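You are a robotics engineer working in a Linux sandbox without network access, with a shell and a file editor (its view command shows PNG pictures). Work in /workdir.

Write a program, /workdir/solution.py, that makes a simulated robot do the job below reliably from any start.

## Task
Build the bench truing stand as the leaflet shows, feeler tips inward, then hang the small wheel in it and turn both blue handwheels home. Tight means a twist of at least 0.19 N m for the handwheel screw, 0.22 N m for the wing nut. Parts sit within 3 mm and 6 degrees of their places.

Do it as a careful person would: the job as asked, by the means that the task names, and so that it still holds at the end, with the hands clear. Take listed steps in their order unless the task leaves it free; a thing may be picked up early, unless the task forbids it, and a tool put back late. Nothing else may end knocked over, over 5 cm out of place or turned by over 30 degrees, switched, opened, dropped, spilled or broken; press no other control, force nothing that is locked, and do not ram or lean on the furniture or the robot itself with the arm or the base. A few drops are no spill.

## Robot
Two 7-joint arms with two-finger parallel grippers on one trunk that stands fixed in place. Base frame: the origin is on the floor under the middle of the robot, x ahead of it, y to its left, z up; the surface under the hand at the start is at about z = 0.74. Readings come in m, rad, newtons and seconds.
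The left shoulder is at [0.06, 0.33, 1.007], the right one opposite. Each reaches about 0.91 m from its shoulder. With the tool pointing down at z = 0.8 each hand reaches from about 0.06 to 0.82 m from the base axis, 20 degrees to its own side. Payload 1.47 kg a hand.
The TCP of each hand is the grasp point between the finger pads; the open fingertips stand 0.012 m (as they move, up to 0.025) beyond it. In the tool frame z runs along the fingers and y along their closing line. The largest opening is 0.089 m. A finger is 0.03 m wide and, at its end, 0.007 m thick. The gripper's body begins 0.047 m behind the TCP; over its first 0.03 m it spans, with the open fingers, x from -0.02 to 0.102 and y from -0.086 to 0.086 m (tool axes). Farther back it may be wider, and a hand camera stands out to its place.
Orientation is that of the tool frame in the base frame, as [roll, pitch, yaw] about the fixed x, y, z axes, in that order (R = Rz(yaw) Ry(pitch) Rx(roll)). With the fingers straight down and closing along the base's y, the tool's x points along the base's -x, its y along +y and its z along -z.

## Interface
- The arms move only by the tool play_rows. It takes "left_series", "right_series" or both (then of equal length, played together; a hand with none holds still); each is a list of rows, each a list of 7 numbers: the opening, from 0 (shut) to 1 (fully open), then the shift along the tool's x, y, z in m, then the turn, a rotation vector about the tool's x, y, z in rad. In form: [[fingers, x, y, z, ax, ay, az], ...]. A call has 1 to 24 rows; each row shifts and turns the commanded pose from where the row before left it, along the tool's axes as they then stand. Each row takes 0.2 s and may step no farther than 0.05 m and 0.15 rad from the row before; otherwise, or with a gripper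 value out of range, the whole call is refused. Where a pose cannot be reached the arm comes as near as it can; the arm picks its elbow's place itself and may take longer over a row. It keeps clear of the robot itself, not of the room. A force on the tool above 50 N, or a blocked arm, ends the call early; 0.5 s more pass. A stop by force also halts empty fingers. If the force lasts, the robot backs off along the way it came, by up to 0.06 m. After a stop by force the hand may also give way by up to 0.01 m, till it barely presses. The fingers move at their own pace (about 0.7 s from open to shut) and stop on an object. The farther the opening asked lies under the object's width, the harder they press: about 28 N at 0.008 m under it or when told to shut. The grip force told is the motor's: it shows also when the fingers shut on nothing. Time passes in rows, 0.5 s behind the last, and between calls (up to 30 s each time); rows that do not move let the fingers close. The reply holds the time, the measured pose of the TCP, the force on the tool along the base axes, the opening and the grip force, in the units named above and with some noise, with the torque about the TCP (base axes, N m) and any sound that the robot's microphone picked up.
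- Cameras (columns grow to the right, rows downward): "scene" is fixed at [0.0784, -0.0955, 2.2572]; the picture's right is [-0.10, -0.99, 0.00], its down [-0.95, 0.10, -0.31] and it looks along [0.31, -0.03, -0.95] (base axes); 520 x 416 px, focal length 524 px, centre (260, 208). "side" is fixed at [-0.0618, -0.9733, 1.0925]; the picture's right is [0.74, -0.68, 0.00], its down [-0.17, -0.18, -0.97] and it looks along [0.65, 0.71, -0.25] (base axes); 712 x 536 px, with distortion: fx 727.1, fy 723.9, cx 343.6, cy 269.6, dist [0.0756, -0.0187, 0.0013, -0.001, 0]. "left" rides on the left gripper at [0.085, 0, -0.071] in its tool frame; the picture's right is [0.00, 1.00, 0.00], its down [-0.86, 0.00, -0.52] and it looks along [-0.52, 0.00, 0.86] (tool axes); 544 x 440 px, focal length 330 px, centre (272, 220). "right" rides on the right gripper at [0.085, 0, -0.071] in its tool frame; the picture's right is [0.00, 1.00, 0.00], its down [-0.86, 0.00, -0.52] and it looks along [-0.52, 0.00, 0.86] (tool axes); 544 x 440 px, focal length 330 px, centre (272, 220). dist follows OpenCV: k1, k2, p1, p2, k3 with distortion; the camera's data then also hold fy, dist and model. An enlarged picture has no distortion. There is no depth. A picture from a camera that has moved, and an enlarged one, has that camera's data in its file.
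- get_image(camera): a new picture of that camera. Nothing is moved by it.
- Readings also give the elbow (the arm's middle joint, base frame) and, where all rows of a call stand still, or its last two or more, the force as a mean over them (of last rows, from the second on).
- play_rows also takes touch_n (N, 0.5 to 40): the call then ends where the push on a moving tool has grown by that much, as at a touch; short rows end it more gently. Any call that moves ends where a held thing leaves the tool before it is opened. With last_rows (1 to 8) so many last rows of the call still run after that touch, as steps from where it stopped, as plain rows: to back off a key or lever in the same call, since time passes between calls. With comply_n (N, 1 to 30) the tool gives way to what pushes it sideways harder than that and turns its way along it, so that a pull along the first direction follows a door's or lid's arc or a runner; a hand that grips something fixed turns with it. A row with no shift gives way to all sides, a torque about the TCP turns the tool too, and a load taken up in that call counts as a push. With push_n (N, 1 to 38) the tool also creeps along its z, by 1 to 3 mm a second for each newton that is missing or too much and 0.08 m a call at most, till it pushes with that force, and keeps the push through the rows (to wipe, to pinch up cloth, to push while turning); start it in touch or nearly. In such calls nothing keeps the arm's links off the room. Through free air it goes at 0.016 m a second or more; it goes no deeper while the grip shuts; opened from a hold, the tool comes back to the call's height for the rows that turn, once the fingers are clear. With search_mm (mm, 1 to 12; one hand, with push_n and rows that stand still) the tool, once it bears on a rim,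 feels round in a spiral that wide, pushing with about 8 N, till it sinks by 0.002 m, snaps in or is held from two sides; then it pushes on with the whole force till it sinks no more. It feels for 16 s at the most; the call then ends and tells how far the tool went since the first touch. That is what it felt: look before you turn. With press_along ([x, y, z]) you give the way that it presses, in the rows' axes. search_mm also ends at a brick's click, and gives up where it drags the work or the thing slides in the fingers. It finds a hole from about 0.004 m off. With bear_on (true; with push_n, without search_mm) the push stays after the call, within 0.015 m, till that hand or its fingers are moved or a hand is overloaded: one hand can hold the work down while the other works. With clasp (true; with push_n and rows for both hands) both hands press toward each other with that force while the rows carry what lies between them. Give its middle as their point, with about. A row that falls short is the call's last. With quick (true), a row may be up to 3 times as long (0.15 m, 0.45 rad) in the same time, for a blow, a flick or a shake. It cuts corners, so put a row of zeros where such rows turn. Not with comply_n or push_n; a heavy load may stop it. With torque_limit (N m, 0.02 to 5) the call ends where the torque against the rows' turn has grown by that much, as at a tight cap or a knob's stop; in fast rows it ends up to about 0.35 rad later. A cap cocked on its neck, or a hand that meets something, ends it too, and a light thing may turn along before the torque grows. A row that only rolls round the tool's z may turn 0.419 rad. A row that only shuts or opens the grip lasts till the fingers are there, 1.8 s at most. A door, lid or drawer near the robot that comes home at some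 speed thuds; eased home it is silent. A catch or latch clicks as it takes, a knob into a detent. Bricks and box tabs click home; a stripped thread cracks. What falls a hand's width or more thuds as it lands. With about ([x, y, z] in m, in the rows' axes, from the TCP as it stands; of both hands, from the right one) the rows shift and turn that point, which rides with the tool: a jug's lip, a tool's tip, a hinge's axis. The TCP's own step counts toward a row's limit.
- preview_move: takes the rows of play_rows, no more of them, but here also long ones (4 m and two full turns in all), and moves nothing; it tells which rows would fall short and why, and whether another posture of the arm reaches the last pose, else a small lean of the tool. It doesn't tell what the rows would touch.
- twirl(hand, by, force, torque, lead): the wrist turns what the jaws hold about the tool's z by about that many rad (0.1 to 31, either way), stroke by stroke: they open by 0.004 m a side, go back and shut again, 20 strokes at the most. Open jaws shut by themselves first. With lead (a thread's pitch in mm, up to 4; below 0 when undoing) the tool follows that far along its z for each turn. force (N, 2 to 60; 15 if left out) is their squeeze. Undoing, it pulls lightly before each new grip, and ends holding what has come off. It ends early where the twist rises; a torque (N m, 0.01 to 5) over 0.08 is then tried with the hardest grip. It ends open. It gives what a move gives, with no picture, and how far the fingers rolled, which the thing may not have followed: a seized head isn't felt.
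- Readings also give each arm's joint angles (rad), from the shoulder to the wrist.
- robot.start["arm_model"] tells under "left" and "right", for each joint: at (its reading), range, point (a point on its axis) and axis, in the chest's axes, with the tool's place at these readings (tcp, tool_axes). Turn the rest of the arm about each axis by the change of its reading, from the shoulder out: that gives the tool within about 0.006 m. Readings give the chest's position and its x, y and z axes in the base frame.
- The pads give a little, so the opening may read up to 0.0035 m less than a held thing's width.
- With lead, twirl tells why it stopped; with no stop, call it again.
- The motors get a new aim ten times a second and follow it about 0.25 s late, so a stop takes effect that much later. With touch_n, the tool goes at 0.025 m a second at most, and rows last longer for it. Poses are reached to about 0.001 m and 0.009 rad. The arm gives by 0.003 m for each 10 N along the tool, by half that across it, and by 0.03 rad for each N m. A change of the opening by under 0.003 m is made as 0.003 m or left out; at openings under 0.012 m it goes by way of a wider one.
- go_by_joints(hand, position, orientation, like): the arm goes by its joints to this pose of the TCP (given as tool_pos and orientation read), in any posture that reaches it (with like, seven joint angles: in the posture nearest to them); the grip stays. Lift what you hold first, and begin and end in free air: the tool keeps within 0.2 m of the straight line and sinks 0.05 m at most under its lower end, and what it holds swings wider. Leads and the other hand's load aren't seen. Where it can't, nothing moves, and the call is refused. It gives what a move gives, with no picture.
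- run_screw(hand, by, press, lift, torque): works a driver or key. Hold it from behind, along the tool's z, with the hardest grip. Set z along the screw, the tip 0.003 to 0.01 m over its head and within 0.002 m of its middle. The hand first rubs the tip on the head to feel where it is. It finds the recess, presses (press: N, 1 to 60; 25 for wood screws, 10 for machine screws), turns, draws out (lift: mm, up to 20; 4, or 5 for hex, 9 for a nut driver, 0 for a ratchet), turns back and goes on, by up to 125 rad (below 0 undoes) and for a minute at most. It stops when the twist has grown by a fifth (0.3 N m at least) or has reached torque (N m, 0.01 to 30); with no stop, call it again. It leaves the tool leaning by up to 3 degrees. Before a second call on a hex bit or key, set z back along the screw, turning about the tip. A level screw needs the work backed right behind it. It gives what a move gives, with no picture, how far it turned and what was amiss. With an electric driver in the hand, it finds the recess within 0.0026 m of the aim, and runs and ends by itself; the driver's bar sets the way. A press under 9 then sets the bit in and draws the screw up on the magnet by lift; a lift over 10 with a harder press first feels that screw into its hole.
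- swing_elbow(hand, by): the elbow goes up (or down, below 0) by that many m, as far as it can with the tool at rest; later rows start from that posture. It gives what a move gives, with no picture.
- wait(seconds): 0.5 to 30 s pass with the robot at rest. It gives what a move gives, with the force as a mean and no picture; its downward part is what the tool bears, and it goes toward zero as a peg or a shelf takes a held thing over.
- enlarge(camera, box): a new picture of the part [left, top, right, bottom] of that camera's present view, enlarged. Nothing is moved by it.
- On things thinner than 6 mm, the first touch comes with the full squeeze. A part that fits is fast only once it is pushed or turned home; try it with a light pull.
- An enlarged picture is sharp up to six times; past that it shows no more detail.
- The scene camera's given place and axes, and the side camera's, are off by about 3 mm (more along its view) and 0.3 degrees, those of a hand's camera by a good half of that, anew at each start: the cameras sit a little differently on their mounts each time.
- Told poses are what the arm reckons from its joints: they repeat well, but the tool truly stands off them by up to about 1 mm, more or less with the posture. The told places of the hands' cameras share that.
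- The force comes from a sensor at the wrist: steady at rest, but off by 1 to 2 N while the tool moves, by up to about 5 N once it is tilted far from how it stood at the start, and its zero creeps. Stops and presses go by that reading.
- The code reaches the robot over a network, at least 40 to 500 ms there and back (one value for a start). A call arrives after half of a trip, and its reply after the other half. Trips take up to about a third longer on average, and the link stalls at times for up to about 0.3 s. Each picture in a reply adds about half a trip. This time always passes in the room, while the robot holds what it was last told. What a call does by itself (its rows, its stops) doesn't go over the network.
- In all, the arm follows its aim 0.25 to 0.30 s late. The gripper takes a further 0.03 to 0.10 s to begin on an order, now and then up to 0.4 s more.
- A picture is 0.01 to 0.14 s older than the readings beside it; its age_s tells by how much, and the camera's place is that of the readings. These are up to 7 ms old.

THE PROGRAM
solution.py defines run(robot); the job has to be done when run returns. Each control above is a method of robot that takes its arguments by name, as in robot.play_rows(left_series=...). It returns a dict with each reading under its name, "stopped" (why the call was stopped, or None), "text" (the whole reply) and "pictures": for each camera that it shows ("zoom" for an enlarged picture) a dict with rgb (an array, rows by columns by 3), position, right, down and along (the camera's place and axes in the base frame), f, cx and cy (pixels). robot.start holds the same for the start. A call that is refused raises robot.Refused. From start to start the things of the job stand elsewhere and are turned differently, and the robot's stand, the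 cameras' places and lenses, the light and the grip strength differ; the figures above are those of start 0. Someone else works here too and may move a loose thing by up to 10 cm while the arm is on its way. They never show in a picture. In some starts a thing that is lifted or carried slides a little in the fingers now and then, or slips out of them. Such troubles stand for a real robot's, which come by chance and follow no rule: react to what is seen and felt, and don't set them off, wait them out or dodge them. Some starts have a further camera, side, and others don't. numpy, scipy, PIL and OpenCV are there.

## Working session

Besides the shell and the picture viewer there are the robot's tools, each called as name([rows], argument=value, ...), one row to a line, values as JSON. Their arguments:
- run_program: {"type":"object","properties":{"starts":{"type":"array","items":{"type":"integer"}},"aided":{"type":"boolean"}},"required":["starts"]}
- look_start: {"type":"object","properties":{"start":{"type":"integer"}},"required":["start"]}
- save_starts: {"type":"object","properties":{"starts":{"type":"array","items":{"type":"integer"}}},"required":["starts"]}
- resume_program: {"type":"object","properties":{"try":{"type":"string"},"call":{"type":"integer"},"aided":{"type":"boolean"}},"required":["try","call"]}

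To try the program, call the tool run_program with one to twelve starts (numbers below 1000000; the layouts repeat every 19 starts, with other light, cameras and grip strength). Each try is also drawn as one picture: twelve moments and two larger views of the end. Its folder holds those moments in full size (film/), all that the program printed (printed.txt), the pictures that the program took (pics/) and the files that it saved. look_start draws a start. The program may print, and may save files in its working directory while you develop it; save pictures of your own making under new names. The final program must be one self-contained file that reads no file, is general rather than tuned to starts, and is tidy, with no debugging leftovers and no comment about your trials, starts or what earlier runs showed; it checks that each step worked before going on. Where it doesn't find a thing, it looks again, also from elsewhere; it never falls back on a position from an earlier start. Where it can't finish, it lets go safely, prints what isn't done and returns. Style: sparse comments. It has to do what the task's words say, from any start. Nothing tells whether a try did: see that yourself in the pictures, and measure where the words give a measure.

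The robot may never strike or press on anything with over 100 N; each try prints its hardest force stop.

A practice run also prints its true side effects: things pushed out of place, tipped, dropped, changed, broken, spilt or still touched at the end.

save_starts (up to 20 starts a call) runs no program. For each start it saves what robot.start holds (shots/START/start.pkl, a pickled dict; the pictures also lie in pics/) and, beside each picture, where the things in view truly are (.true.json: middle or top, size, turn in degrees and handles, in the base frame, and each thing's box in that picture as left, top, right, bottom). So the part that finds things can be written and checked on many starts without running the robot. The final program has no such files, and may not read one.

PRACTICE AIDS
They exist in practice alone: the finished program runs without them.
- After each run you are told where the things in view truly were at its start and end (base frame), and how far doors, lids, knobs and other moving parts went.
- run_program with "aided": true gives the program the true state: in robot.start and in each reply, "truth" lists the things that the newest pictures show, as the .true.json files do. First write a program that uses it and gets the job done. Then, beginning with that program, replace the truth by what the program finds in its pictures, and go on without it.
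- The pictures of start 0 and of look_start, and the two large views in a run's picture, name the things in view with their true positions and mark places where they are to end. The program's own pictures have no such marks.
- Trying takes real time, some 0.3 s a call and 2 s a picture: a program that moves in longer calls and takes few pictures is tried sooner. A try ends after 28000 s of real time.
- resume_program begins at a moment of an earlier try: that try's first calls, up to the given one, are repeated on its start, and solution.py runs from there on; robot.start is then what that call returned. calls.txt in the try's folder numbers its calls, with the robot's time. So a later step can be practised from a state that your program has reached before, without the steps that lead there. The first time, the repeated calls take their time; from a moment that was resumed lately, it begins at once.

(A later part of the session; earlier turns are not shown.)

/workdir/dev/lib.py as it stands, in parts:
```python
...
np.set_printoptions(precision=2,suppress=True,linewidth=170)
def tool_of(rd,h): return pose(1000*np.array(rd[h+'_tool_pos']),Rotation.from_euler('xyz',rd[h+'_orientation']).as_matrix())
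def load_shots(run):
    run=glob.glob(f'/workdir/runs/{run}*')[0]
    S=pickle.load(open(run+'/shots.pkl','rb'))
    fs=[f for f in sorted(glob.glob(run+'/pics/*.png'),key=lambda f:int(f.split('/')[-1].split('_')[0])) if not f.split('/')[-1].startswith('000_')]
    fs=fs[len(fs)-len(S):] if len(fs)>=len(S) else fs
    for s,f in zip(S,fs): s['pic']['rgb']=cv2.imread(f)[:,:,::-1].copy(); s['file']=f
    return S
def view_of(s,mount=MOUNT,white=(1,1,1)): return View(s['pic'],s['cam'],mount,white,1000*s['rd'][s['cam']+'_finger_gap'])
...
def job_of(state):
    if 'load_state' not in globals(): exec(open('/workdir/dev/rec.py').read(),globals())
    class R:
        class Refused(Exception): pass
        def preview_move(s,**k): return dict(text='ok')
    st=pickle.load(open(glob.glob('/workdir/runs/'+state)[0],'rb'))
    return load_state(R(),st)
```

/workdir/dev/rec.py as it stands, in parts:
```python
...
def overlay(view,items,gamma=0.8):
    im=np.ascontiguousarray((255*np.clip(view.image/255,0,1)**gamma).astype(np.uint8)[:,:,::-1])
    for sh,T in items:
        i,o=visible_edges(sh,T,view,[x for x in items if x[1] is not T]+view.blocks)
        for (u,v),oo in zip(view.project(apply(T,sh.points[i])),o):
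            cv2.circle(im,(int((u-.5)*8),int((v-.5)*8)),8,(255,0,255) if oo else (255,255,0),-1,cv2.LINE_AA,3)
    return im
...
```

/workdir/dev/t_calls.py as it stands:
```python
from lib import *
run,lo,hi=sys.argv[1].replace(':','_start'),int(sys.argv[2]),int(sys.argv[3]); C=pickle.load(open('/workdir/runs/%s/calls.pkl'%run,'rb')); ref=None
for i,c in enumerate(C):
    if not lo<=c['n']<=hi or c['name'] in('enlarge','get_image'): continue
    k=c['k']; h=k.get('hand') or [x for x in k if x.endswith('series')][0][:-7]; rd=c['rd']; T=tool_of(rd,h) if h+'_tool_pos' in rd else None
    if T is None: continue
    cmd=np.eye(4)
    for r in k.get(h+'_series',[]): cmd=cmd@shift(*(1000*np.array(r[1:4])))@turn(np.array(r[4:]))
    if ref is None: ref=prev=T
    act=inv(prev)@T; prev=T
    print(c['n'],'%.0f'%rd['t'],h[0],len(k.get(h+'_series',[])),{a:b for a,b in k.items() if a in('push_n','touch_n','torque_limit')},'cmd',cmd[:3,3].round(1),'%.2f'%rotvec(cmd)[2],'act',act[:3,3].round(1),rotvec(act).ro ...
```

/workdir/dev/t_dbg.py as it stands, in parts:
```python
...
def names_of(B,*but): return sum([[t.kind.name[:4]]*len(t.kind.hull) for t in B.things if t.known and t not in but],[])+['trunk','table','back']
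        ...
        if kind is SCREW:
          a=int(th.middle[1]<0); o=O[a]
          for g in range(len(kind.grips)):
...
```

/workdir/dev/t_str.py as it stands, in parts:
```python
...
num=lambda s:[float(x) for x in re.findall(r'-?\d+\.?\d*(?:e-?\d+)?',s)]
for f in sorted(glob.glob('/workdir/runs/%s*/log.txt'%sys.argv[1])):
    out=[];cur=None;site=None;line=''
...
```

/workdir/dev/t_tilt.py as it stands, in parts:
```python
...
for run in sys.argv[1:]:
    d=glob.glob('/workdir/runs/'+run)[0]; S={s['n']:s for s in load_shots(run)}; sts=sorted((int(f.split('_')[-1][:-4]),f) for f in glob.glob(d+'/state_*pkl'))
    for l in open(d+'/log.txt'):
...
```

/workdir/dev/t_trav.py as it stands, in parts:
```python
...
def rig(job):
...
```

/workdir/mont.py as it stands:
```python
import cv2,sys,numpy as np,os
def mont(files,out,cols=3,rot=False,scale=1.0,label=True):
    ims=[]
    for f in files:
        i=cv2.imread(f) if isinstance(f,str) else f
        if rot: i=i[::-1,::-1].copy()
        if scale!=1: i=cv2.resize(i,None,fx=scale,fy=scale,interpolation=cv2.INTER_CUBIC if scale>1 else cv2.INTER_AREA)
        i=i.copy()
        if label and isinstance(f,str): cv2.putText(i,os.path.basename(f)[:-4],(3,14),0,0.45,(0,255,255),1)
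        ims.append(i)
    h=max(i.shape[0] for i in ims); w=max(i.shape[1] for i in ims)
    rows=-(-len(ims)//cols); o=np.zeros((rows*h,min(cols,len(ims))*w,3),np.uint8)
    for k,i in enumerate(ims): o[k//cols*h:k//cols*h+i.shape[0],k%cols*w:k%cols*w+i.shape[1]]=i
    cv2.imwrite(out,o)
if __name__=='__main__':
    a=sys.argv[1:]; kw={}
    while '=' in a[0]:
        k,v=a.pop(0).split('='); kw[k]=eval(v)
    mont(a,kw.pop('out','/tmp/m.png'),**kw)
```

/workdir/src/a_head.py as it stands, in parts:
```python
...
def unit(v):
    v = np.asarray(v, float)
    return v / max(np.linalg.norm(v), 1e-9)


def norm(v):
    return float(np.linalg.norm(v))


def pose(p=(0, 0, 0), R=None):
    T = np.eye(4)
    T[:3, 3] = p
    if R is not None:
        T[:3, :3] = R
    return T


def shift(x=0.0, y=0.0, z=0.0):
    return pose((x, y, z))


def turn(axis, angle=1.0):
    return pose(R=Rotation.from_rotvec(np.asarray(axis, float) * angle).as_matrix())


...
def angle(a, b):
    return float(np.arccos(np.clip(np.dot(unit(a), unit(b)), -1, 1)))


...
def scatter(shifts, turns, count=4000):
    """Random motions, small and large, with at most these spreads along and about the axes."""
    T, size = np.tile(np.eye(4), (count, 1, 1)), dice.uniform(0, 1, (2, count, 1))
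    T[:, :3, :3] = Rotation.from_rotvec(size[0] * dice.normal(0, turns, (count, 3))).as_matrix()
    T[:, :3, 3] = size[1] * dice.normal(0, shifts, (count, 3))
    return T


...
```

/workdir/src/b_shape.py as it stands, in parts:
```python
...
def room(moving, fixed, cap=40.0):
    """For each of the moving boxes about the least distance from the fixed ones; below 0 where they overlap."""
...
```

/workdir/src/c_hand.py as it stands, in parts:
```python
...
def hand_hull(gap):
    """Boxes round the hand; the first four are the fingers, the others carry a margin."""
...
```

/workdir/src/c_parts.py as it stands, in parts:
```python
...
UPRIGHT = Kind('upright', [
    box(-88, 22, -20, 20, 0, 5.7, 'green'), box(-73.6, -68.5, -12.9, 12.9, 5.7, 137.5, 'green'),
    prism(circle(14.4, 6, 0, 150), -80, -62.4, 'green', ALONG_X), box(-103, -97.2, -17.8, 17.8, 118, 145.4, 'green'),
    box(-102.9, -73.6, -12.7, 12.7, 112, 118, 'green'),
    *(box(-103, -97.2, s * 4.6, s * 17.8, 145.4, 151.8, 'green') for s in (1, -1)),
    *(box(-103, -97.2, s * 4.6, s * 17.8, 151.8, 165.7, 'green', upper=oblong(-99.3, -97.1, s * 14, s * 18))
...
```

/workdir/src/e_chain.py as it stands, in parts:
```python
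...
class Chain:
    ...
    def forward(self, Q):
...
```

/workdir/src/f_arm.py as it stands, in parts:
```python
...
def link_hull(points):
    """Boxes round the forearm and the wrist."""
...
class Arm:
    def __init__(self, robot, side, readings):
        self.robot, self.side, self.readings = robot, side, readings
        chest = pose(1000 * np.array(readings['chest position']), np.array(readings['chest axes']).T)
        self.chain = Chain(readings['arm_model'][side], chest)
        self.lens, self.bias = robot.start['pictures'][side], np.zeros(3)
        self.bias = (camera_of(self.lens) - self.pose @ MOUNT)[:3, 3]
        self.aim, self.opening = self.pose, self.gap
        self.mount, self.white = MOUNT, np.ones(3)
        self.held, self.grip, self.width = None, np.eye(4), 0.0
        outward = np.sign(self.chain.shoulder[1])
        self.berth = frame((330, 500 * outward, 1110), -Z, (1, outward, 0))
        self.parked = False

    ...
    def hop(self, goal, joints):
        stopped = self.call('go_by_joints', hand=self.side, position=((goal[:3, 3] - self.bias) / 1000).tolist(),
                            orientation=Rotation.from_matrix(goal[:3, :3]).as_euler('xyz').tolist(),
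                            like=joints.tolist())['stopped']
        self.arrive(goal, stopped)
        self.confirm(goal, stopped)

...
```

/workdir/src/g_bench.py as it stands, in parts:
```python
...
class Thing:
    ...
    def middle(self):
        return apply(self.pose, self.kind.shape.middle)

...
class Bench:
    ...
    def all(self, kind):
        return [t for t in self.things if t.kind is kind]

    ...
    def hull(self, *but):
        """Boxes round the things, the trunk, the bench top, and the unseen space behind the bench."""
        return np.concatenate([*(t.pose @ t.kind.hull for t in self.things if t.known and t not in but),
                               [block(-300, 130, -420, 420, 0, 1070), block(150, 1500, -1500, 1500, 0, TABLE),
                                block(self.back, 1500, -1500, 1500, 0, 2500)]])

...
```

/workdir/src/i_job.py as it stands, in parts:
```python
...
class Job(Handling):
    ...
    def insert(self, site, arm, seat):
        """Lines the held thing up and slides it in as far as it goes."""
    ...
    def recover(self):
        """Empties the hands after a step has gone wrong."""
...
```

```bash
cd /workdir/dev; cat > t_cmd.py <<'EOF'
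from lib import *
import re,collections
S=collections.Counter(); R=collections.defaultdict(list)
for f in sorted(glob.glob('/workdir/runs/037_*/calls.pkl')):
    C=pickle.load(open(f,'rb')); cmd={}; since={}
    for c in C:
        if c['name'] in('enlarge','get_image'): continue
        k=c['k']; h=k.get('hand') or [x for x in k if x.endswith('series')][0][:-7]; T=tool_of(c['rd'],h)
        if c['stopped']: S[re.sub(r'\d+|left|right','#',c['stopped'])]+=1
        if c['name']=='go_by_joints':
            cmd[h]=pose(1000*np.array(k['position']),Rotation.from_euler('xyz',k['orientation']).as_matrix()); since[h]='hop'; R['hop'].append(norm((T-cmd[h])[:3,3]))
            if c['stopped']: cmd[h]=T
            continue
        if h not in cmd: continue
        c0=cmd[h]
        for r in k[h+'_series']: cmd[h]=cmd[h]@shift(*(1000*np.array(r[1:4])))@turn(np.array(r[4:]))
        far=norm((cmd[h]-c0)[:3,3])
        if c['stopped'] or 'push_n' in k: cmd[h]=T; since[h]='push' if 'push_n' in k and not c['stopped'] else 'stop'; continue
        e=norm((T-cmd[h])[:3,3]); R[since[h]+(' long' if far>20 else ' short')].append(e)
        if e>4 and far>20: print(f[-12:-10],c['n'],since[h],(T-cmd[h])[:3,3].round(1),end='; ')
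print()
for k,v in R.items(): print(k,len(v),np.percentile(v,(50,90,99,100)).round(1))
for k,v in S.most_common(): print(v,k)
EOF
python3 t_cmd.py | cut -c1-1500
```

```text
49 66 push [-0.4 -4.5 -4.7]; 51 176 push [-5.6 -1.8 -2.9]; 56 252 hop [-0.4  2.   8.2]; 56 260 hop [0.  1.1 8.6]; 
hop 2564 [  0.7   1.4   2.6 167.5]
hop short 1989 [ 0.6  1.   3.  30.7]
hop long 559 [0.6 1.  1.5 8.7]
stop short 1593 [ 1.   2.7 12.2 15.3]
stop long 224 [0.7 1.2 1.7 2.1]
push long 6 [3.1 6.5 6.6 6.6]
push short 196 [ 2.5  4.4  8.3 12.4]
592 stopped in row # (# hand): the force on the tool changed by as much as was asked; the commanded pose now lies on the row's line, as far along as the tool got
59 stopped in row # (# hand): the torque grew by the amount asked; the commanded pose is now the measured one
10 stopped in row # (# hand): it sank and bears again, or is held from two sides; the commanded pose is now the measured one
7 stopped in row # (# hand): the force on the tool passed its limit at # N (the readings are from after the stop); the commanded pose is now the measured one
3 stopped in row # (# hand): the held thing # the tool; the commanded pose is now the measured one
1 stopped (# hand): the arm was blocked; the commanded pose is now the measured one
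1 stopped (# hand): the held thing # the tool; the commanded pose is now the measured one
```

```bash
cd /workdir/dev; sed -i 's/a=int(th.middle\[1\]<0); o=O\[a\]/a=0; o=O[a]; print(job.arms[0].chain.limits.T)/' t_dbg.py; python3 t_dbg.py '037_start46/state_trouble_729*' '037_start46/state_trouble_644*' | grep -v "^   [0-4] \|^   1[2-5] " | cut -c1-200 | head -32; cd ..; python3 - <<'EOF'
import sys; sys.path.insert(0,'dev')
from lib import *
for rn,n in (('037_start46',380),('037_start54',325)):
    C=pickle.load(open('/workdir/runs/%s/calls.pkl'%rn,'rb'))
    for c in C:
        if n-3<=c['n']<n+1 and c['name']!='enlarge': h=c['k'].get('hand') or [x for x in c['k'] if x.endswith('series')][0][:-7]; print(c['n'],c['name'],h,np.round(c['rd'][h+'_tool_pos'],3),np.round(c['rd'][h+'_joint angles'],2),c['stopped'])
EOF
./lg 037:54 290 330 120
```

```text
037_start46/state_trouble_729* handwheel [ 275. -220.  773.] [ 0.38  0.93 -0.  ] back 751.7975164969108 takes [[15], []] ends [[6, 8, 9, 10], [0, 1, 2, 3, 4, 5, 6, 7, 8, 9, 10]]
[[-3.05 -2.02 -3.05 -0.05 -3.05 -1.66 -3.05]
 [ 3.05  2.06  3.05  3.16  3.05  3.11  3.05]]
   5 [ 0.31  0.76 -0.57] [0.22 0.53 0.82] ['inf hand 8 crad link 99 base q7 2.7']
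   6 [ 0.24  0.6  -0.77] [-0.29 -0.71 -0.64] ['inf hand 9 crad link 99 base q7 1.3']
   7 [ 0.24  0.6  -0.77] [0.29 0.71 0.64] ['inf hand 9 crad link 99 base q7 -1.9']
   8 [ 0.13  0.32 -0.94] [-0.35 -0.87 -0.34] ['0.1 hand 11 crad link -45 trunk q7 -0.6']
   9 [ 0.13  0.32 -0.94] [0.35 0.87 0.34] ['0.1 hand 11 crad link -45 trunk q7 2.6']
   10 [-0. -0. -1.] [-0.38 -0.93  0.  ] ['0.0 hand 13 crad link -15 trunk q7 -0.7']
   11 [-0. -0. -1.] [ 0.38  0.93 -0.  ] ['0.0 hand 13 crad link -15 trunk q7 2.4']
037_start46/state_trouble_644* handwheel [288. 321. 773.] [ 0.35 -0.94 -0.  ] back 751.7975164969108 takes [[15], []] ends [[0, 1, 2, 3, 4, 5, 6, 7, 8, 9, 10], [8, 10]]
[[-3.05 -2.02 -3.05 -0.05 -3.05 -1.66 -3.05]
 [ 3.05  2.06  3.05  3.16  3.05  3.11  3.05]]
   5 [ 0.28 -0.77 -0.57] [ 0.2  -0.54  0.82] ['3.0 hand 8 crad link 7 trunk q7 -2.9']
   6 [ 0.22 -0.6  -0.77] [-0.26  0.72 -0.64] ['0.8 hand 9 crad link -20 trunk q7 0.5']
   7 [ 0.22 -0.6  -0.77] [ 0.26 -0.72  0.64] ['0.8 hand 9 crad link -20 trunk q7 -2.7']
   8 [ 0.12 -0.32 -0.94] [-0.32  0.88 -0.34] ['inf hand 11 crad link 99 base q7 1.0']
   9 [ 0.12 -0.32 -0.94] [ 0.32 -0.88  0.34] ['inf hand 11 crad link 99 base q7 -2.1']
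   10 [-0.  0. -1.] [-0.35  0.94  0.  ] ['inf hand 13 crad link 99 base q7 1.8']
   11 [-0.  0. -1.] [ 0.35 -0.94 -0.  ] ['inf hand 13 crad link 99 base q7 -1.3']
037_start46/state_trouble_644* handwheel [ 275. -220.  773.] [0.37 0.93 0.  ] back 751.7975164969108 takes [[15], []] ends [[0, 1, 2, 3, 4, 5, 6, 7, 8, 9, 10], [8, 10]]
[[-3.05 -2.02 -3.05 -0.05 -3.05 -1.66 -3.05]
 [ 3.05  2.06  3.05  3.16  3.05  3.11  3.05]]
   5 [ 0.3   0.76 -0.57] [0.21 0.53 0.82] ['inf hand 8 crad link 99 base q7 2.7']
   6 [ 0.24  0.6  -0.77] [-0.28 -0.71 -0.64] ['inf hand 9 crad link 99 base q7 1.0']
   7 [ 0.24  0.6  -0.77] [0.28 0.71 0.64] ['inf hand 9 crad link 99 base q7 -2.1']
   8 [ 0.13  0.32 -0.94] [-0.34 -0.87 -0.34] ['0.1 hand 11 crad link -45 trunk q7 -0.6']
   9 [ 0.13  0.32 -0.94] [0.34 0.87 0.34] ['0.1 hand 11 crad link -45 trunk q7 2.6']
   10 [ 0.  0. -1.] [-0.37 -0.93 -0.  ] ['0.0 hand 13 crad link -15 trunk q7 -0.7']
   11 [ 0.  0. -1.] [0.37 0.93 0.  ] ['0.0 hand 13 crad link -15 trunk q7 2.4']
377 play_rows right [ 0.68 -0.31  0.76] [ 0.06  0.74 -0.04  1.58  0.04  0.82  2.79] stopped in row 4 (right hand): the force on the tool changed by as much as was asked; the commanded pose now lies on the row's line, as far along as the tool got
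378 play_rows right [ 0.68 -0.31  0.76] [ 0.06  0.74 -0.04  1.58  0.04  0.82  2.79] None
379 play_rows right [ 0.68 -0.31  0.81] [ 0.07  0.66 -0.05  1.57  0.04  0.91  2.79] None
322 play_rows right [ 0.6  -0.35  0.77] [-0.02  0.5  -0.02  1.96  0.02  0.68  1.03] stopped in row 4 (right hand): the force on the tool changed by as much as was asked; the commanded pose now lies on the row's line, as far along as the tool got
323 play_rows right [ 0.6  -0.35  0.77] [-0.02  0.5  -0.02  1.96  0.02  0.68  1.03] None
324 play_rows right [ 0.6  -0.35  0.82] [-0.02  0.41 -0.02  1.95  0.01  0.78  1.03] None

306 === site 7; plan wing nut right 29 False; 
312 relocate wing nut 0.54 (2.5 0 -0.1) 15.00; plan wing nut right 3 False; 
315 relocate wing nut 0.64 (-0.5 0.8 0) 0.35; 
322 floor (0.3 -0.2 -3.1) (0.4 -0.1 0.6); 
323 gripped wing nut 39.70 (0.7 -0.1 -1.7) (-1 0.2 3.8); 
325 TROUBLE the robot refused a move (it found no way there; nothing moved); === site trouble; 
327 TROUBLE the robot refused a move (it found no way there; nothing moved); === site trouble; 
328 TROUBLE the robot refused a move (it found no way there; nothing moved); === site trouble; 
329 TROUBLE the robot refused a move (it found no way there; nothing moved); === site trouble; 
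330 TROUBLE the robot refused a move (it found no way there; nothing moved); === site trouble; 
```

```bash
cd /workdir; grep -v "^ *$" runs/037_start54/calls.txt | sed -n 322,332p | cut -c1-420; grep -n "go_by_joints" runs/037_start46/calls.txt | awk -F: '$1>378 && $1<386' | cut -c1-420; tail -32 runs/037_start54/log.txt | grep -A1 "File" | grep -v "^--" | cut -c1-110 | tail -14
```

```text
322 553.2 s play_rows
323 554.8 s play_rows
324 556.5 s play_rows
325 559.2 s go_by_joints
326 568.4 s play_rows
327 573.3 s play_rows
328 574.3 s play_rows
329 575.3 s play_rows
330 576.9 s play_rows
331 579.3 s go_by_joints
332 581.4 s go_by_joints
380:380 762.8 s go_by_joints
381:381 767.5 s go_by_joints
382:382 771.5 s go_by_joints
  File "solution.py", line 1891, in set_down
    self.go(arm, moved(put.tool, kind.lift * Z))
  File "solution.py", line 1640, in go
    arm.travel(goal, self.obstacles(arm), gap)
  File "solution.py", line 1208, in travel
    self.hop(T, q)
  File "solution.py", line 1187, in hop
    stopped = self.call('go_by_joints', hand=self.side, position=((goal[:3, 3] - self.bias) / 1000).tolist(),
  File "solution.py", line 1028, in call
    raise Trouble(f'the robot refused a move ({refusal})')
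  File "solution.py", line 2323, in run
    exec(open('/workdir/dev/'+DEV['script']).read(),globals()|dict(job=job)) if DEV.get('script') else job.wor
  File "solution.py", line 2219, in work
    raise Trouble(trouble)
```

```bash
cd /workdir/dev; cat > t_dbg2.py <<'EOF'
from t_mc import *
for st in ('037_start54/state_trouble_325*','037_start46/state_trouble_380*'):
    job=job_of(st); B=job.bench; arm=job.arms[1]; rig(job); print(arm.pose[:3,3].round(),arm.joints, 'other',job.arms[0].pose[:3,3].round(),job.arms[0].parked)
    for a in job.arms:
        def hop(T,q,a=a,f=a.hop): print('  hop',a.side,T[:3,3].round(),T[:3,2].round(2),q.round(2)); f(T,q)
        a.hop=hop
    try: job.recover()
    except Exception as e: print(type(e),e)
EOF
python3 t_dbg2.py; cd ..; python3 - <<'EOF'
import sys; sys.path.insert(0,'dev')
from lib import *
C=pickle.load(open('/workdir/runs/037_start46/calls.pkl','rb'))
for c in C:
    if 379<=c['n']<385 and c['name']=='go_by_joints': print(c['n'],c['k']['hand'],np.round(c['k']['position'],3),np.round(c['k']['like'],2))
EOF
```

```text
[ 596. -350.  820.] [-0.02  0.41 -0.02  1.95  0.01  0.79  1.03] other [ 330.  500. 1110.] True
  hop right [ 596. -350.  990.] [-0.  0. -1.] [-0.04  0.21  0.    1.71  0.    1.22  1.04]
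  hop right [ 377. -100.  836.] [-0.7   0.59 -0.41] [ 0.08  0.52  0.1   2.01  0.75  1.54 -2.66]
<class 'AttributeError'> 'R' object has no attribute 'enlarge'
[ 674. -313.  810.] [ 0.07  0.66 -0.05  1.57  0.04  0.91  2.79] other [ 331.  499. 1110.] True
  hop right [ 424. -169. 1099.] [-0.57  0.7  -0.44] [-0.07  0.15  0.01  1.75  0.82  2.02 -2.5 ]
  hop right [ 403. -113.  836.] [-0.64  0.65 -0.41] [ 0.02  0.55  0.1   1.98  0.76  1.54 -2.64]
<class 'AttributeError'> 'R' object has no attribute 'enlarge'
381 right [ 0.57 -0.44  1.07] [-0.24 -0.04  0.    1.85  0.07  1.1   2.53]
382 right [ 0.51 -0.27  0.91] [-0.11  0.25  0.05  1.92  0.42  1.32 -0.06]
383 right [ 0.4  -0.11  0.84] [ 0.02  0.55  0.1   1.98  0.76  1.54 -2.64]
```

```bash
cd /workdir/dev; cat > t_dbg3.py <<'EOF'
from t_mc import *
def stat(ch,a,b):
    T,_,P=ch.forward(np.linspace(a,b,30)); p=T[:,:3,3]; d=unit(p[-1]-p[0]); off=np.linalg.norm(np.cross(p-p[0],d),axis=1).max()
    return np.r_[off,min(p[0,2],p[-1,2])-p[:,2].min(),abs(b[6]-a[6]),np.degrees(max(angle(t[:3,2],T[0,:3,2]) for t in T))]
R=[]
for f in sorted(glob.glob('/workdir/runs/037_*/calls.pkl')):
    job=job_of(f.split('/')[-2]+'/state_0_*'); C=pickle.load(open(f,'rb')); q={}; last=0
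    for c in C:
        if c['name']=='go_by_joints':
            h=c['k']['hand']
            if h in q: R.append(np.r_[stat(job.arms[h=='right'].chain,q[h],np.array(c['rd'][h+'_joint angles'])),np.abs(np.array(c['k']['like'])-c['rd'][h+'_joint angles']).max()])
        for h in('left','right'):
            if h+'_joint angles' in c['rd']: q[h]=np.array(c['rd'][h+'_joint angles'])
R=np.array(R); print(len(R)); print(np.percentile(R,(50,90,99,99.9,100),axis=0)); print((R[:,2]>3.6).sum(),(R[:,2]>5).sum())
ch=job_of('037_start54/state_trouble_327*').arms[1]; print(ch.joints,stat(ch.chain,ch.joints,np.array([ 0.08,0.52,0.1,2.01,0.75,1.54,-2.66])))
ch=job_of('037_start46/state_trouble_380*').arms[1]; print(ch.joints,stat(ch.chain,ch.joints,np.array([-0.07,0.15,0.01,1.75,0.82,2.02,-2.5])))
EOF
python3 t_dbg3.py; grep -l "found no way" /workdir/runs/*/log.txt
```

```text
2552
[[ 16.36   0.     0.14   9.31   0.02]
 [ 27.62   0.     1.34  29.55   0.06]
 [ 41.89   3.51   2.87  65.78   0.21]
 [ 50.86   9.13   4.01  90.02   0.39]
 [301.29  10.5    4.52 112.11   3.56]]
4 0
[-0.01  0.21 -0.03  1.71  0.01  1.22  1.03] [36.73  0.    3.69 65.65]
[ 0.07  0.66 -0.05  1.57  0.04  0.91  2.79] [21.43  0.    5.29 63.89]
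/workdir/runs/029_start0/log.txt
/workdir/runs/037_start46/log.txt
/workdir/runs/037_start54/log.txt
```

```bash
cd /workdir; ./lg 037:49 14 160 110
```

```text
14 pegs (0.9 0.8 0.8 0 0 0); stock () 788.81 (('bas' 448 17 763) ('lea' 668 49 873) ('tra' 502 -365 754) ('gau' 317 -402 751) ('upr' 499 27; === site 0; plan upright left 3 True; 
18 relocate upright 0.73 (0.1 0.7 -0) 0.15; 
21 gripped upright 40.90 (-0.1 -0.2 -0.2) (0.8 0.3 -0.1); 
25 held 0.47 0.47 (-0.1 -0.8 0) (-0 0.1 -0.1); stand 0.51 (0.7 -0 0.1) 0.17; aim (0.9 -0.8 0.1); 
27 held 0.48 0.48 (-0 -0 0) (0 0 -0.1); stand 0.56 (-0.1 0 0.1) -0.20; aim (-0.3 0 0); 
33 in -0.11 (-0.5 -0.3 -0.1) (0.3 0.7 -2.3); 
36 stand 0.81 (0.3 -0 0.7) -0.02; mounted 0.31 0.27 0.00 (-0.5 0.1 -0.9) 0.16; === site 1; plan upright right 4 True; 
42 relocate upright 0.60 (-1.2 -1.4 0.1) 0.93; 
51 gripped upright 40.90 (-0 0.1 -0.1) (0.5 0.3 0); 
55 held 0.46 0.47 (-0.3 -1.3 0) (-0.6 0.2 -0.2); stand 0.68 (1 -1.1 0) 0.07; aim (1.3 -2.6 -0.5); 
57 held 0.45 0.45 (0 -0.1 -0) (-0 0.1 0.1); stand 0.58 (-0.5 0.2 0.2) 0.05; aim (-0.6 0.1 0.2); 
63 in 18.01 (-0.3 -1.1 18) (0.2 0.6 -5.4); 
64 felt 1.61 (-0.3 -2.2 1.6) (1.8 7.2 -1.3); 
67 stand 0.75 (0.5 0.2 1.1) 0.01; mounted 0.26 0.70 0.00 (-0.2 -0.6 0.9) 0.13; === site 2; plan gauge bar right 25 False; 
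72 relocate gauge bar 0.87 (2.3 -1.6 -0.1) 0.13; 
81 gripped gauge bar 28.00 (0.1 0.4 0.2) (-0.5 0.4 -0.1); 
86 held 0.07 0.32 (6.8 -0.2 11.8) (2.5 21.8 0.7); 
90 set down False (-10.9 8.4 20.9 25.9) (-0.5 -0.5 -2.3) (-0.6 -0.3 0); 
93 relocate gauge bar 0.37 (1.3 1.3 0.1) 1.32; searched 0.37 (1.3 1.3 0.1); plan gauge bar right 0 True; 
96 relocate gauge bar 0.43 (-2.2 -2.4 -0.1) 0.39; searched 0.55 (-2.4 -1.9 0.7); 
105 gripped gauge bar 28.00 (-0.6 0 -0.9) (0.7 0.1 0.2); 
109 held 0.65 0.62 (0.7 -1.5 -0.6) (-0.4 1.2 0.8); stand 0.57 (1.6 -2 0) -0.61; aim (1.2 -3.5 -1.5); 
111 held 0.60 0.60 (0.4 0.1 -0.4) (-0.4 0.2 -0.2); stand 0.52 (0.4 -0 0.2) -0.02; aim (0.1 -0.1 -0.2); 
117 in 0.98 (-0.7 0.1 1) (0.3 -0.1 -2.8); 
120 stand 0.80 (-0.9 0.1 -0.5) 0.03; mounted 0.68 0.39 0.00 (0.4 -0.3 1.7) 0.23; === site 3; plan washer right 4 True; 
125 relocate washer 0.72 (1.9 -0.4 0) 0.01; 
132 gripped washer 23.10 (0.2 -0.9 -0) (0.2 0 -0.8); 
137 held 0.56 0.56 (-1.5 -1.2 -0) (0.1 0 0.1); stand 0.58 (0.6 -0.2 0.6) -0.01; aim (1.2 -1.9 1.6); 
139 held 0.60 0.61 (-0.1 -0.2 -0) (0.1 -0 0); stand 0.46 (-0.2 -0.1 0.5) 0.11; aim (-0.2 -0.3 -0.1); 
146 in 0.27 (-0.6 0.6 0.3) (-0.6 1.9 0); 
149 stand 0.48 (0.1 -0.3 0.8) -0.07; mounted 0.69 0.52 0.00 (0.2 -0.3 3.2) 0.95; === site 4; plan washer right 0 True; 
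154 relocate washer 0.72 (1.6 1.1 0) 0.01; 
160 gripped washer 23.10 (-0.5 -0.8 -0.2) (0.3 -0.3 -0.6); 
```

```bash
cd /workdir; ./lg 037:49 160 262 110 | head -24; ./mm 4 0.7 037_start49/ov_0067* 037_start49/ov_0086* 037_start49/ov_0090* 037_start49/ov_0093* 037_start49/ov_0120* 037_start49/ov_0149* 037_start49/ov_016*aim* 037_start49/ov_017*aim* > /dev/null; cd dev; python3 t_calls.py 037:49 62 66 | sed 's/  */ /g; s/\[ /[/g; s/ \]/]/g' | cut -c1-170
```

```text
160 gripped washer 23.10 (-0.5 -0.8 -0.2) (0.3 -0.3 -0.6); 
164 held 0.55 0.63 (-0.6 -1.4 0) (0 -0 -0); stand 0.18 (-13.5 -3.9 -0.1) 1.43; 
178 review base 0.82 (); review tray 0.87 (); review wheel 0.69 (); review handwheel 0.64 (); review handwheel 0.41 (); aim (1 1.2 0); 
185 held 0.68 0.68 (0 -0.1 -0) (-0 -0 0); stand 0.11 (0 -0.7 0.2) -0.32; 
198 review base 0.82 (); review tray 0.87 (); review wheel 0.67 (); review handwheel 0.62 (); review handwheel 0.41 [((304 -243 763))]; aim (0.1 0 -0); 
205 held 0.68 0.68 (0 -0 0) (-0 -0 0); stand 0.10 (0.1 -0.7 0.4) -0.26; 
218 review base 0.82 (); review tray 0.87 (); review wheel 0.69 (); review handwheel 0.61 (); review handwheel 0.51 [((305 -242 763))]; aim (0 -0 0); 
225 held 0.68 0.68 (0 -0 0) (-0 -0 0); stand 0.11 (0.1 -0.5 0.3) -0.39; 
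238 review base 0.81 (); review tray 0.87 (); review wheel 0.73 (); review handwheel 0.64 (); review handwheel 0.49 (); aim (0 -0 0); 
244 held 0.68 0.68 (0 -0 0) (-0 -0 0); stand 0.11 (0 -0.5 0.2) -0.26; 
257 review base 0.81 (); review tray 0.87 (); review wheel 0.70 (); review handwheel 0.60 (); review handwheel 0.50 (); aim (0 -0 0); TROUBLE the washer cannot be lined up with its place; === site trouble; 
62 144 r 18 {'touch_n': 3} cmd [-6.8 0.2 25.5] 0.00 act [0. 0. 0.] [0. 0. 0.] at [0. 0. 0.] F [0. 1. -5.] g40.9 [0.55 0.08 0.05 2.12 -0.23 0.73 0.79] row 6 (right hand): 
63 145 r 15 {'touch_n': 3} cmd [-5.8 -0.7 21.4] -0.00 act [-0.3 0.3 0.1] [0. 0. 0.] at [-0.3 -0.3 -0.2] F [0. 1. -5.] g40.9 [0.55 0.08 0.05 2.13 -0.23 0.73 0.79] row 3 (r
64 165 r 2 {'push_n': 5} cmd [0. 0. 0.] 0.00 act [-4.2 1.3 15.8] [0.01 0.02 -0.] at [-0.3 -1.4 -16.6] F [2. 7. -1.] g40.9 [0.54 0.09 0.06 2.18 -0.26 0.64 0.82] 
65 167 r 1 {} cmd [0. 0. 0.] 0.00 act [0.2 -0. -0.1] [0. -0. 0.] at [-0.1 -1.4 -16.4] F [0. 0. -1.] g54.2 [0.54 0.09 0.06 2.17 -0.26 0.65 0.82] 
66 169 r 4 {} cmd [1.2 -1. -48.] 0.00 act [-0.5 3.6 -43.5] [-0.01 -0.01 0.01] at [-13.1 -5.5 25.1] F [0. 0. -1.] g54.2 [0.54 0. 0.07 2.14 -0.22 0.78 0.79] 
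```

View /tmp/m.png

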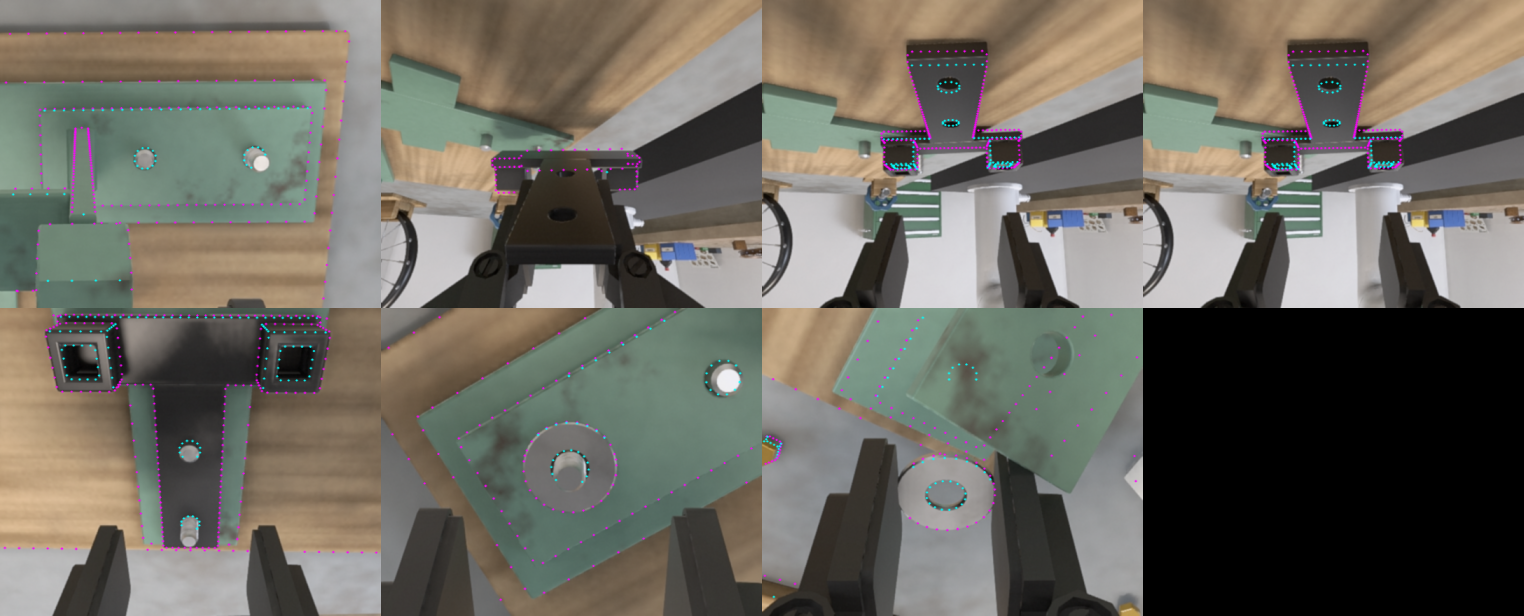

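```bash
cd /workdir; ls runs/037_start49/film | tr '\n' ' '; python3 - <<'EOF'
import sys; sys.path.insert(0,'dev')
from lib import *
C=pickle.load(open('/workdir/runs/037_start49/calls.pkl','rb'))
for c in C:
    if 66<=c['n']<165 and c['name']=='go_by_joints': h=c['k']['hand']; T=tool_of(c['rd'],h); print(c['n'],'%.0f'%c['rd']['t'],h[0],T[:3,3].round().astype(int).tolist(),T[:3,2].round(1).tolist(),np.round(c['rd'][h+'_wrist_force']).astype(int).tolist(),end='; ')
S=load_shots('037_start49'); ims=[s['pic']['rgb'][:,:,::-1] for s in S if s['n'] in(72,96,109,125,137,154)]
fs=sorted(glob.glob('runs/037_start49/film/*'))[1:5]; F=[cv2.resize(cv2.imread(f),(380,300)) for f in fs]
cv2.imwrite('/tmp/m.png',np.vstack([np.hstack(F),np.hstack([cv2.resize(i,(380,300)) for i in ims[1:3]+ims[-2:]])]))
EOF
```

```text
00_0s.png 01_82s.png 02_144s.png 03_306s.png 04_487s.png 05_758s.png 06_1035s.png 07_1276s.png 08_1592s.png 09_2194s.png 10_2732s.png 11_3270s.png 69 175 r [446, -338, 990] [-0.1, 0.1, -1.0] [0, 0, 0]; 70 177 r [316, -426, 1060] [0.0, 0.6, -0.8] [0, 0, 0]; 71 179 r [317, -426, 810] [0.0, 0.6, -0.8] [0, 0, 0]; 83 196 r [320, -400, 928] [0.0, 0.6, -0.8] [0, 0, -3]; 84 198 r [404, -248, 892] [-0.1, 0.6, -0.8] [0, 0, -3]; 85 200 r [377, -49, 840] [-0.3, 0.5, -0.8] [-1, 0, -3]; 94 218 r [320, -121, 1034] [-0.3, 0.7, -0.6] [-1, 1, 0]; 95 221 r [388, -63, 836] [-0.0, -0.0, -1.0] [0, 0, 0]; 107 241 r [373, 28, 877] [0.1, 0.1, -1.0] [0, 0, -3]; 108 243 r [392, 19, 844] [-0.0, -0.0, -1.0] [0, 0, -3]; 110 247 r [392, 16, 820] [-0.0, 0.0, -1.0] [0, 0, -3]; 122 268 r [397, 13, 1011] [-0.0, 0.0, -1.0] [0, 0, -1]; 123 271 r [506, -263, 989] [0.1, -0.3, -0.9] [0, 0, -1]; 124 272 r [525, -318, 828] [0.1, -0.3, -0.9] [0, 0, -1]; 134 288 r [609, -74, 956] [0.5, -0.1, -0.9] [0, 0, -1]; 135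 290 r [509, 202, 1109] [0.7, 0.3, -0.7] [1, 0, -1]; 136 292 r [517, 162, 842] [0.3, -0.2, -0.9] [0, 0, -1]; 138 295 r [518, 160, 822] [0.3, -0.2, -0.9] [0, 0, -1]; 150 316 r [447, 204, 1110] [0.6, 0.2, -0.7] [0, 0, -1]; 151 318 r [567, -67, 984] [0.4, -0.0, -0.9] [0, 0, -1]; 152 321 r [521, -319, 884] [0.1, -0.0, -1.0] [0, 0, -1]; 153 322 r [476, -338, 829] [0.0, -0.0, -1.0] [0, 0, -1]; 162 338 r [497, -186, 855] [-0.0, -0.0, -1.0] [0, 0, -1]; 163 339 r [505, -144, 840] [-0.0, -0.0, -1.0] [0, -10, -1]; 
```

View /tmp/m.png

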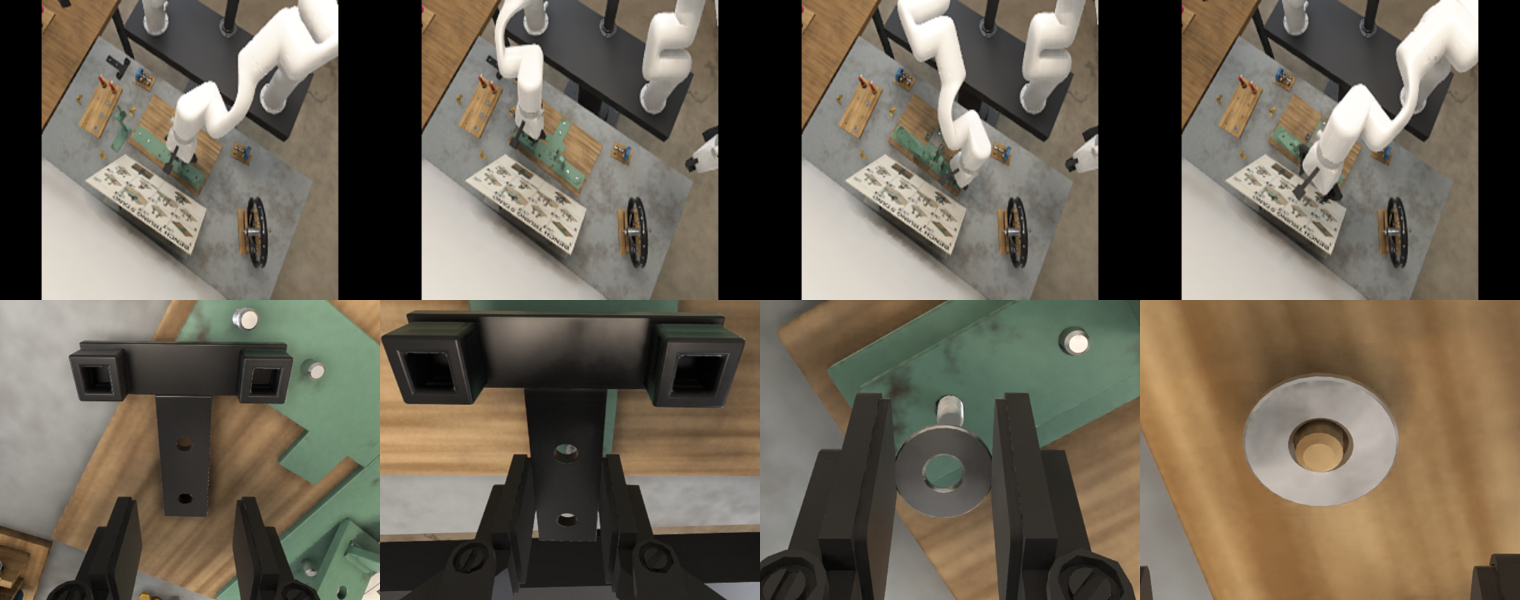

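```bash
cd /workdir/dev; cat > t_hit.py <<'EOF'
from t_dbg import *
import re
def near_at(job,arm,T,q,gap,but=()):
    B=job.bench; fixed=B.hull(*but); N=names_of(B,*but); pts=arm.chain.forward(q[None])[2]
    mv=np.concatenate([T@hand_hull(gap),link_hull(pts)[0]]); R=np.array([room(mv,f[None]) for f in fixed]); o=[]
    for k in np.argsort(R,None)[:3]: f,m=np.unravel_index(k,R.shape); o.append('%s%d-h%d %.1f'%(N[f],f-N.index(N[f]),m,R[f,m]))
    return ' '.join(o)
for d in sorted(glob.glob('/workdir/runs/%s*'%sys.argv[1])):
    C=pickle.load(open(d+'/calls.pkl','rb')); sts=sorted((int(re.findall(r'_(\d+).pkl',f)[0]),f) for f in glob.glob(d+'/state_*')); prev={}
    for c in C:
        if c['name']=='go_by_joints':
            h=c['k']['hand']; F=np.array(c['rd'][h+'_wrist_force'])
            if np.hypot(F[0],F[1])>5.5 or F[2]>4 or c['stopped']:
                st=[f for n,f in sts if n<=c['n']]
                if not st: continue
                job=job_of(st[-1].split('runs/')[1]); arm=job.arms[h=='right']; T=tool_of(c['rd'],h)
                print(d[-2:],c['n'],h[0],F.round(),T[:3,3].round(),T[:3,2].round(1),T[:3,0].round(1),near_at(job,arm,T,np.array(c['rd'][h+'_joint angles']),1000*c['rd'][h+'_finger_gap']),(c['stopped'] or '')[20:50])
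EOF
python3 t_hit.py 037 | sed 's/  */ /g; s/\[ /[/g; s/ \]/]/g'
```

```text
49 163 r [-0. -10. -1.] [505. -144. 840.] [-0. -0. -1.] [-0.5 0.9 -0.] upri11-h10 6.0 upri11-h11 10.9 upri10-h10 12.5 
56 227 r [4. 12. -22.] [474. 222. 824.] [-0. -0. -1.] [-0.8 0.6 0.] wing6-h0 -6.9 wing7-h0 -5.4 wing8-h0 -5.4 
56 228 r [4. -1. 5.] [430. 244. 849.] [0. 0. -1.] [-0.8 0.6 -0.] upri2-h8 30.0 upri1-h8 36.9 back0-h0 40.0 : the arm was blocked; the com
56 349 r [-0. 0. 6.] [391. 246. 839.] [0. 0. -1.] [-0.9 0.4 0.] base0-h0 40.0 base0-h1 40.0 base0-h2 40.0 
56 351 r [-4. -0. 5.] [389. 246. 839.] [0.1 0. -1.] [-0.9 0.4 -0.1] base0-h0 40.0 base0-h1 40.0 base0-h2 40.0 
56 372 r [0. -0. 3.] [326. 253. 1091.] [0.4 0.4 -0.8] [-0.8 0.6 -0.] base0-h0 40.0 base0-h1 40.0 base0-h2 40.0 : the held thing left the tool
```

```bash
cd /workdir/dev; cat > t_dbg3.py <<'EOF'
from t_dbg import *
job=job_of('037_start49/state_4_*'); B=job.bench; arm=job.arms[1]
C={c['n']:c for c in pickle.load(open('/workdir/runs/037_start49/calls.pkl','rb'))}
for n in (161,162,163):
    rd=C[n]['rd']; T=tool_of(rd,'right'); F=np.array(rd['right_wrist_force']); M=np.array(rd['right_moment']); print(n,T[:3,3].round(),T[:3,0].round(2),np.round(rd['right_joint angles'],2),F,M,'tool F',F@T[:3,:3],'r',(1000*np.cross(F,M)/(F@F))@T[:3,:3],C[n]['k'].get('like') and np.round(C[n]['k']['like'],2))
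up=[t for t in B.all(UPRIGHT) if t.middle[1]<0][0]; print(up.middle,up.pose[:3,0])
N=names_of(B); fixed=B.hull()
for a,b in ((161,162),(162,163)):
    Q=np.linspace(C[a]['rd']['right_joint angles'],C[b]['rd']['right_joint angles'],12); tools,_,pts=arm.chain.forward(Q)
    print(room(tools[:,None]@hand_hull(23),up.pose@UPRIGHT.hull).min(1).round())
S={s['n']:s for s in load_shots('037_start49')}; v=view_of(S[164],arm.mount,arm.white)
g=pose(up.middle)@scatter((25,25,8),(0.25,0.25,0.3),40000)@pose(-up.middle)@up.pose
ims=[overlay(view_of(S[n],arm.mount,arm.white),[(UPRIGHT.shape,up.pose)]) for n in sorted(S) if 164<=n<178 and S[n]['cam']=='right'][:3]
cv2.imwrite('/tmp/m.png',np.hstack(ims))
EOF
python3 t_dbg3.py
```

```text
161 [ 476. -337.  829.] [ 0.98 -0.2  -0.  ] [-0.04  0.05  0.02  2.42  0.    0.67  0.18] [ 0.2 -0.2 -0.9] [0.04 0.03 0.  ] tool F [0.24 0.16 0.9 ] r [ 37.7   33.63 -15.86] None
162 [ 497. -186.  855.] [-0.46  0.89 -0.  ] [ 0.31  0.13  0.01  2.23 -0.01  0.78 -1.73] [ 0.4 -0.4 -0.9] [0.07 0.06 0.  ] tool F [-0.54  0.17  0.9 ] r [-71.71  16.16 -45.89] [ 0.32  0.13 -0.    2.23 -0.    0.78 -1.73]
163 [ 505. -144.  840.] [-0.45  0.89 -0.01] [ 0.36  0.23  0.04  2.15 -0.03  0.78 -1.62] [-0.4 -9.5 -0.9] [-0.1   0.01 -0.06] tool F [-8.27 -4.66  1.04] r [-2.15  6.12 10.4 ] [ 0.41  0.22 -0.    2.16 -0.    0.76 -1.64]
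[506.4  -98.49 849.67] [-0.04 -1.   -0.  ]
[40. 40. 40. 40. 40. 40. 40. 40. 40. 26. 16. 31.]
[31. 29. 26. 23. 21. 18. 16. 13. 11.  8.  6.  5.]
```

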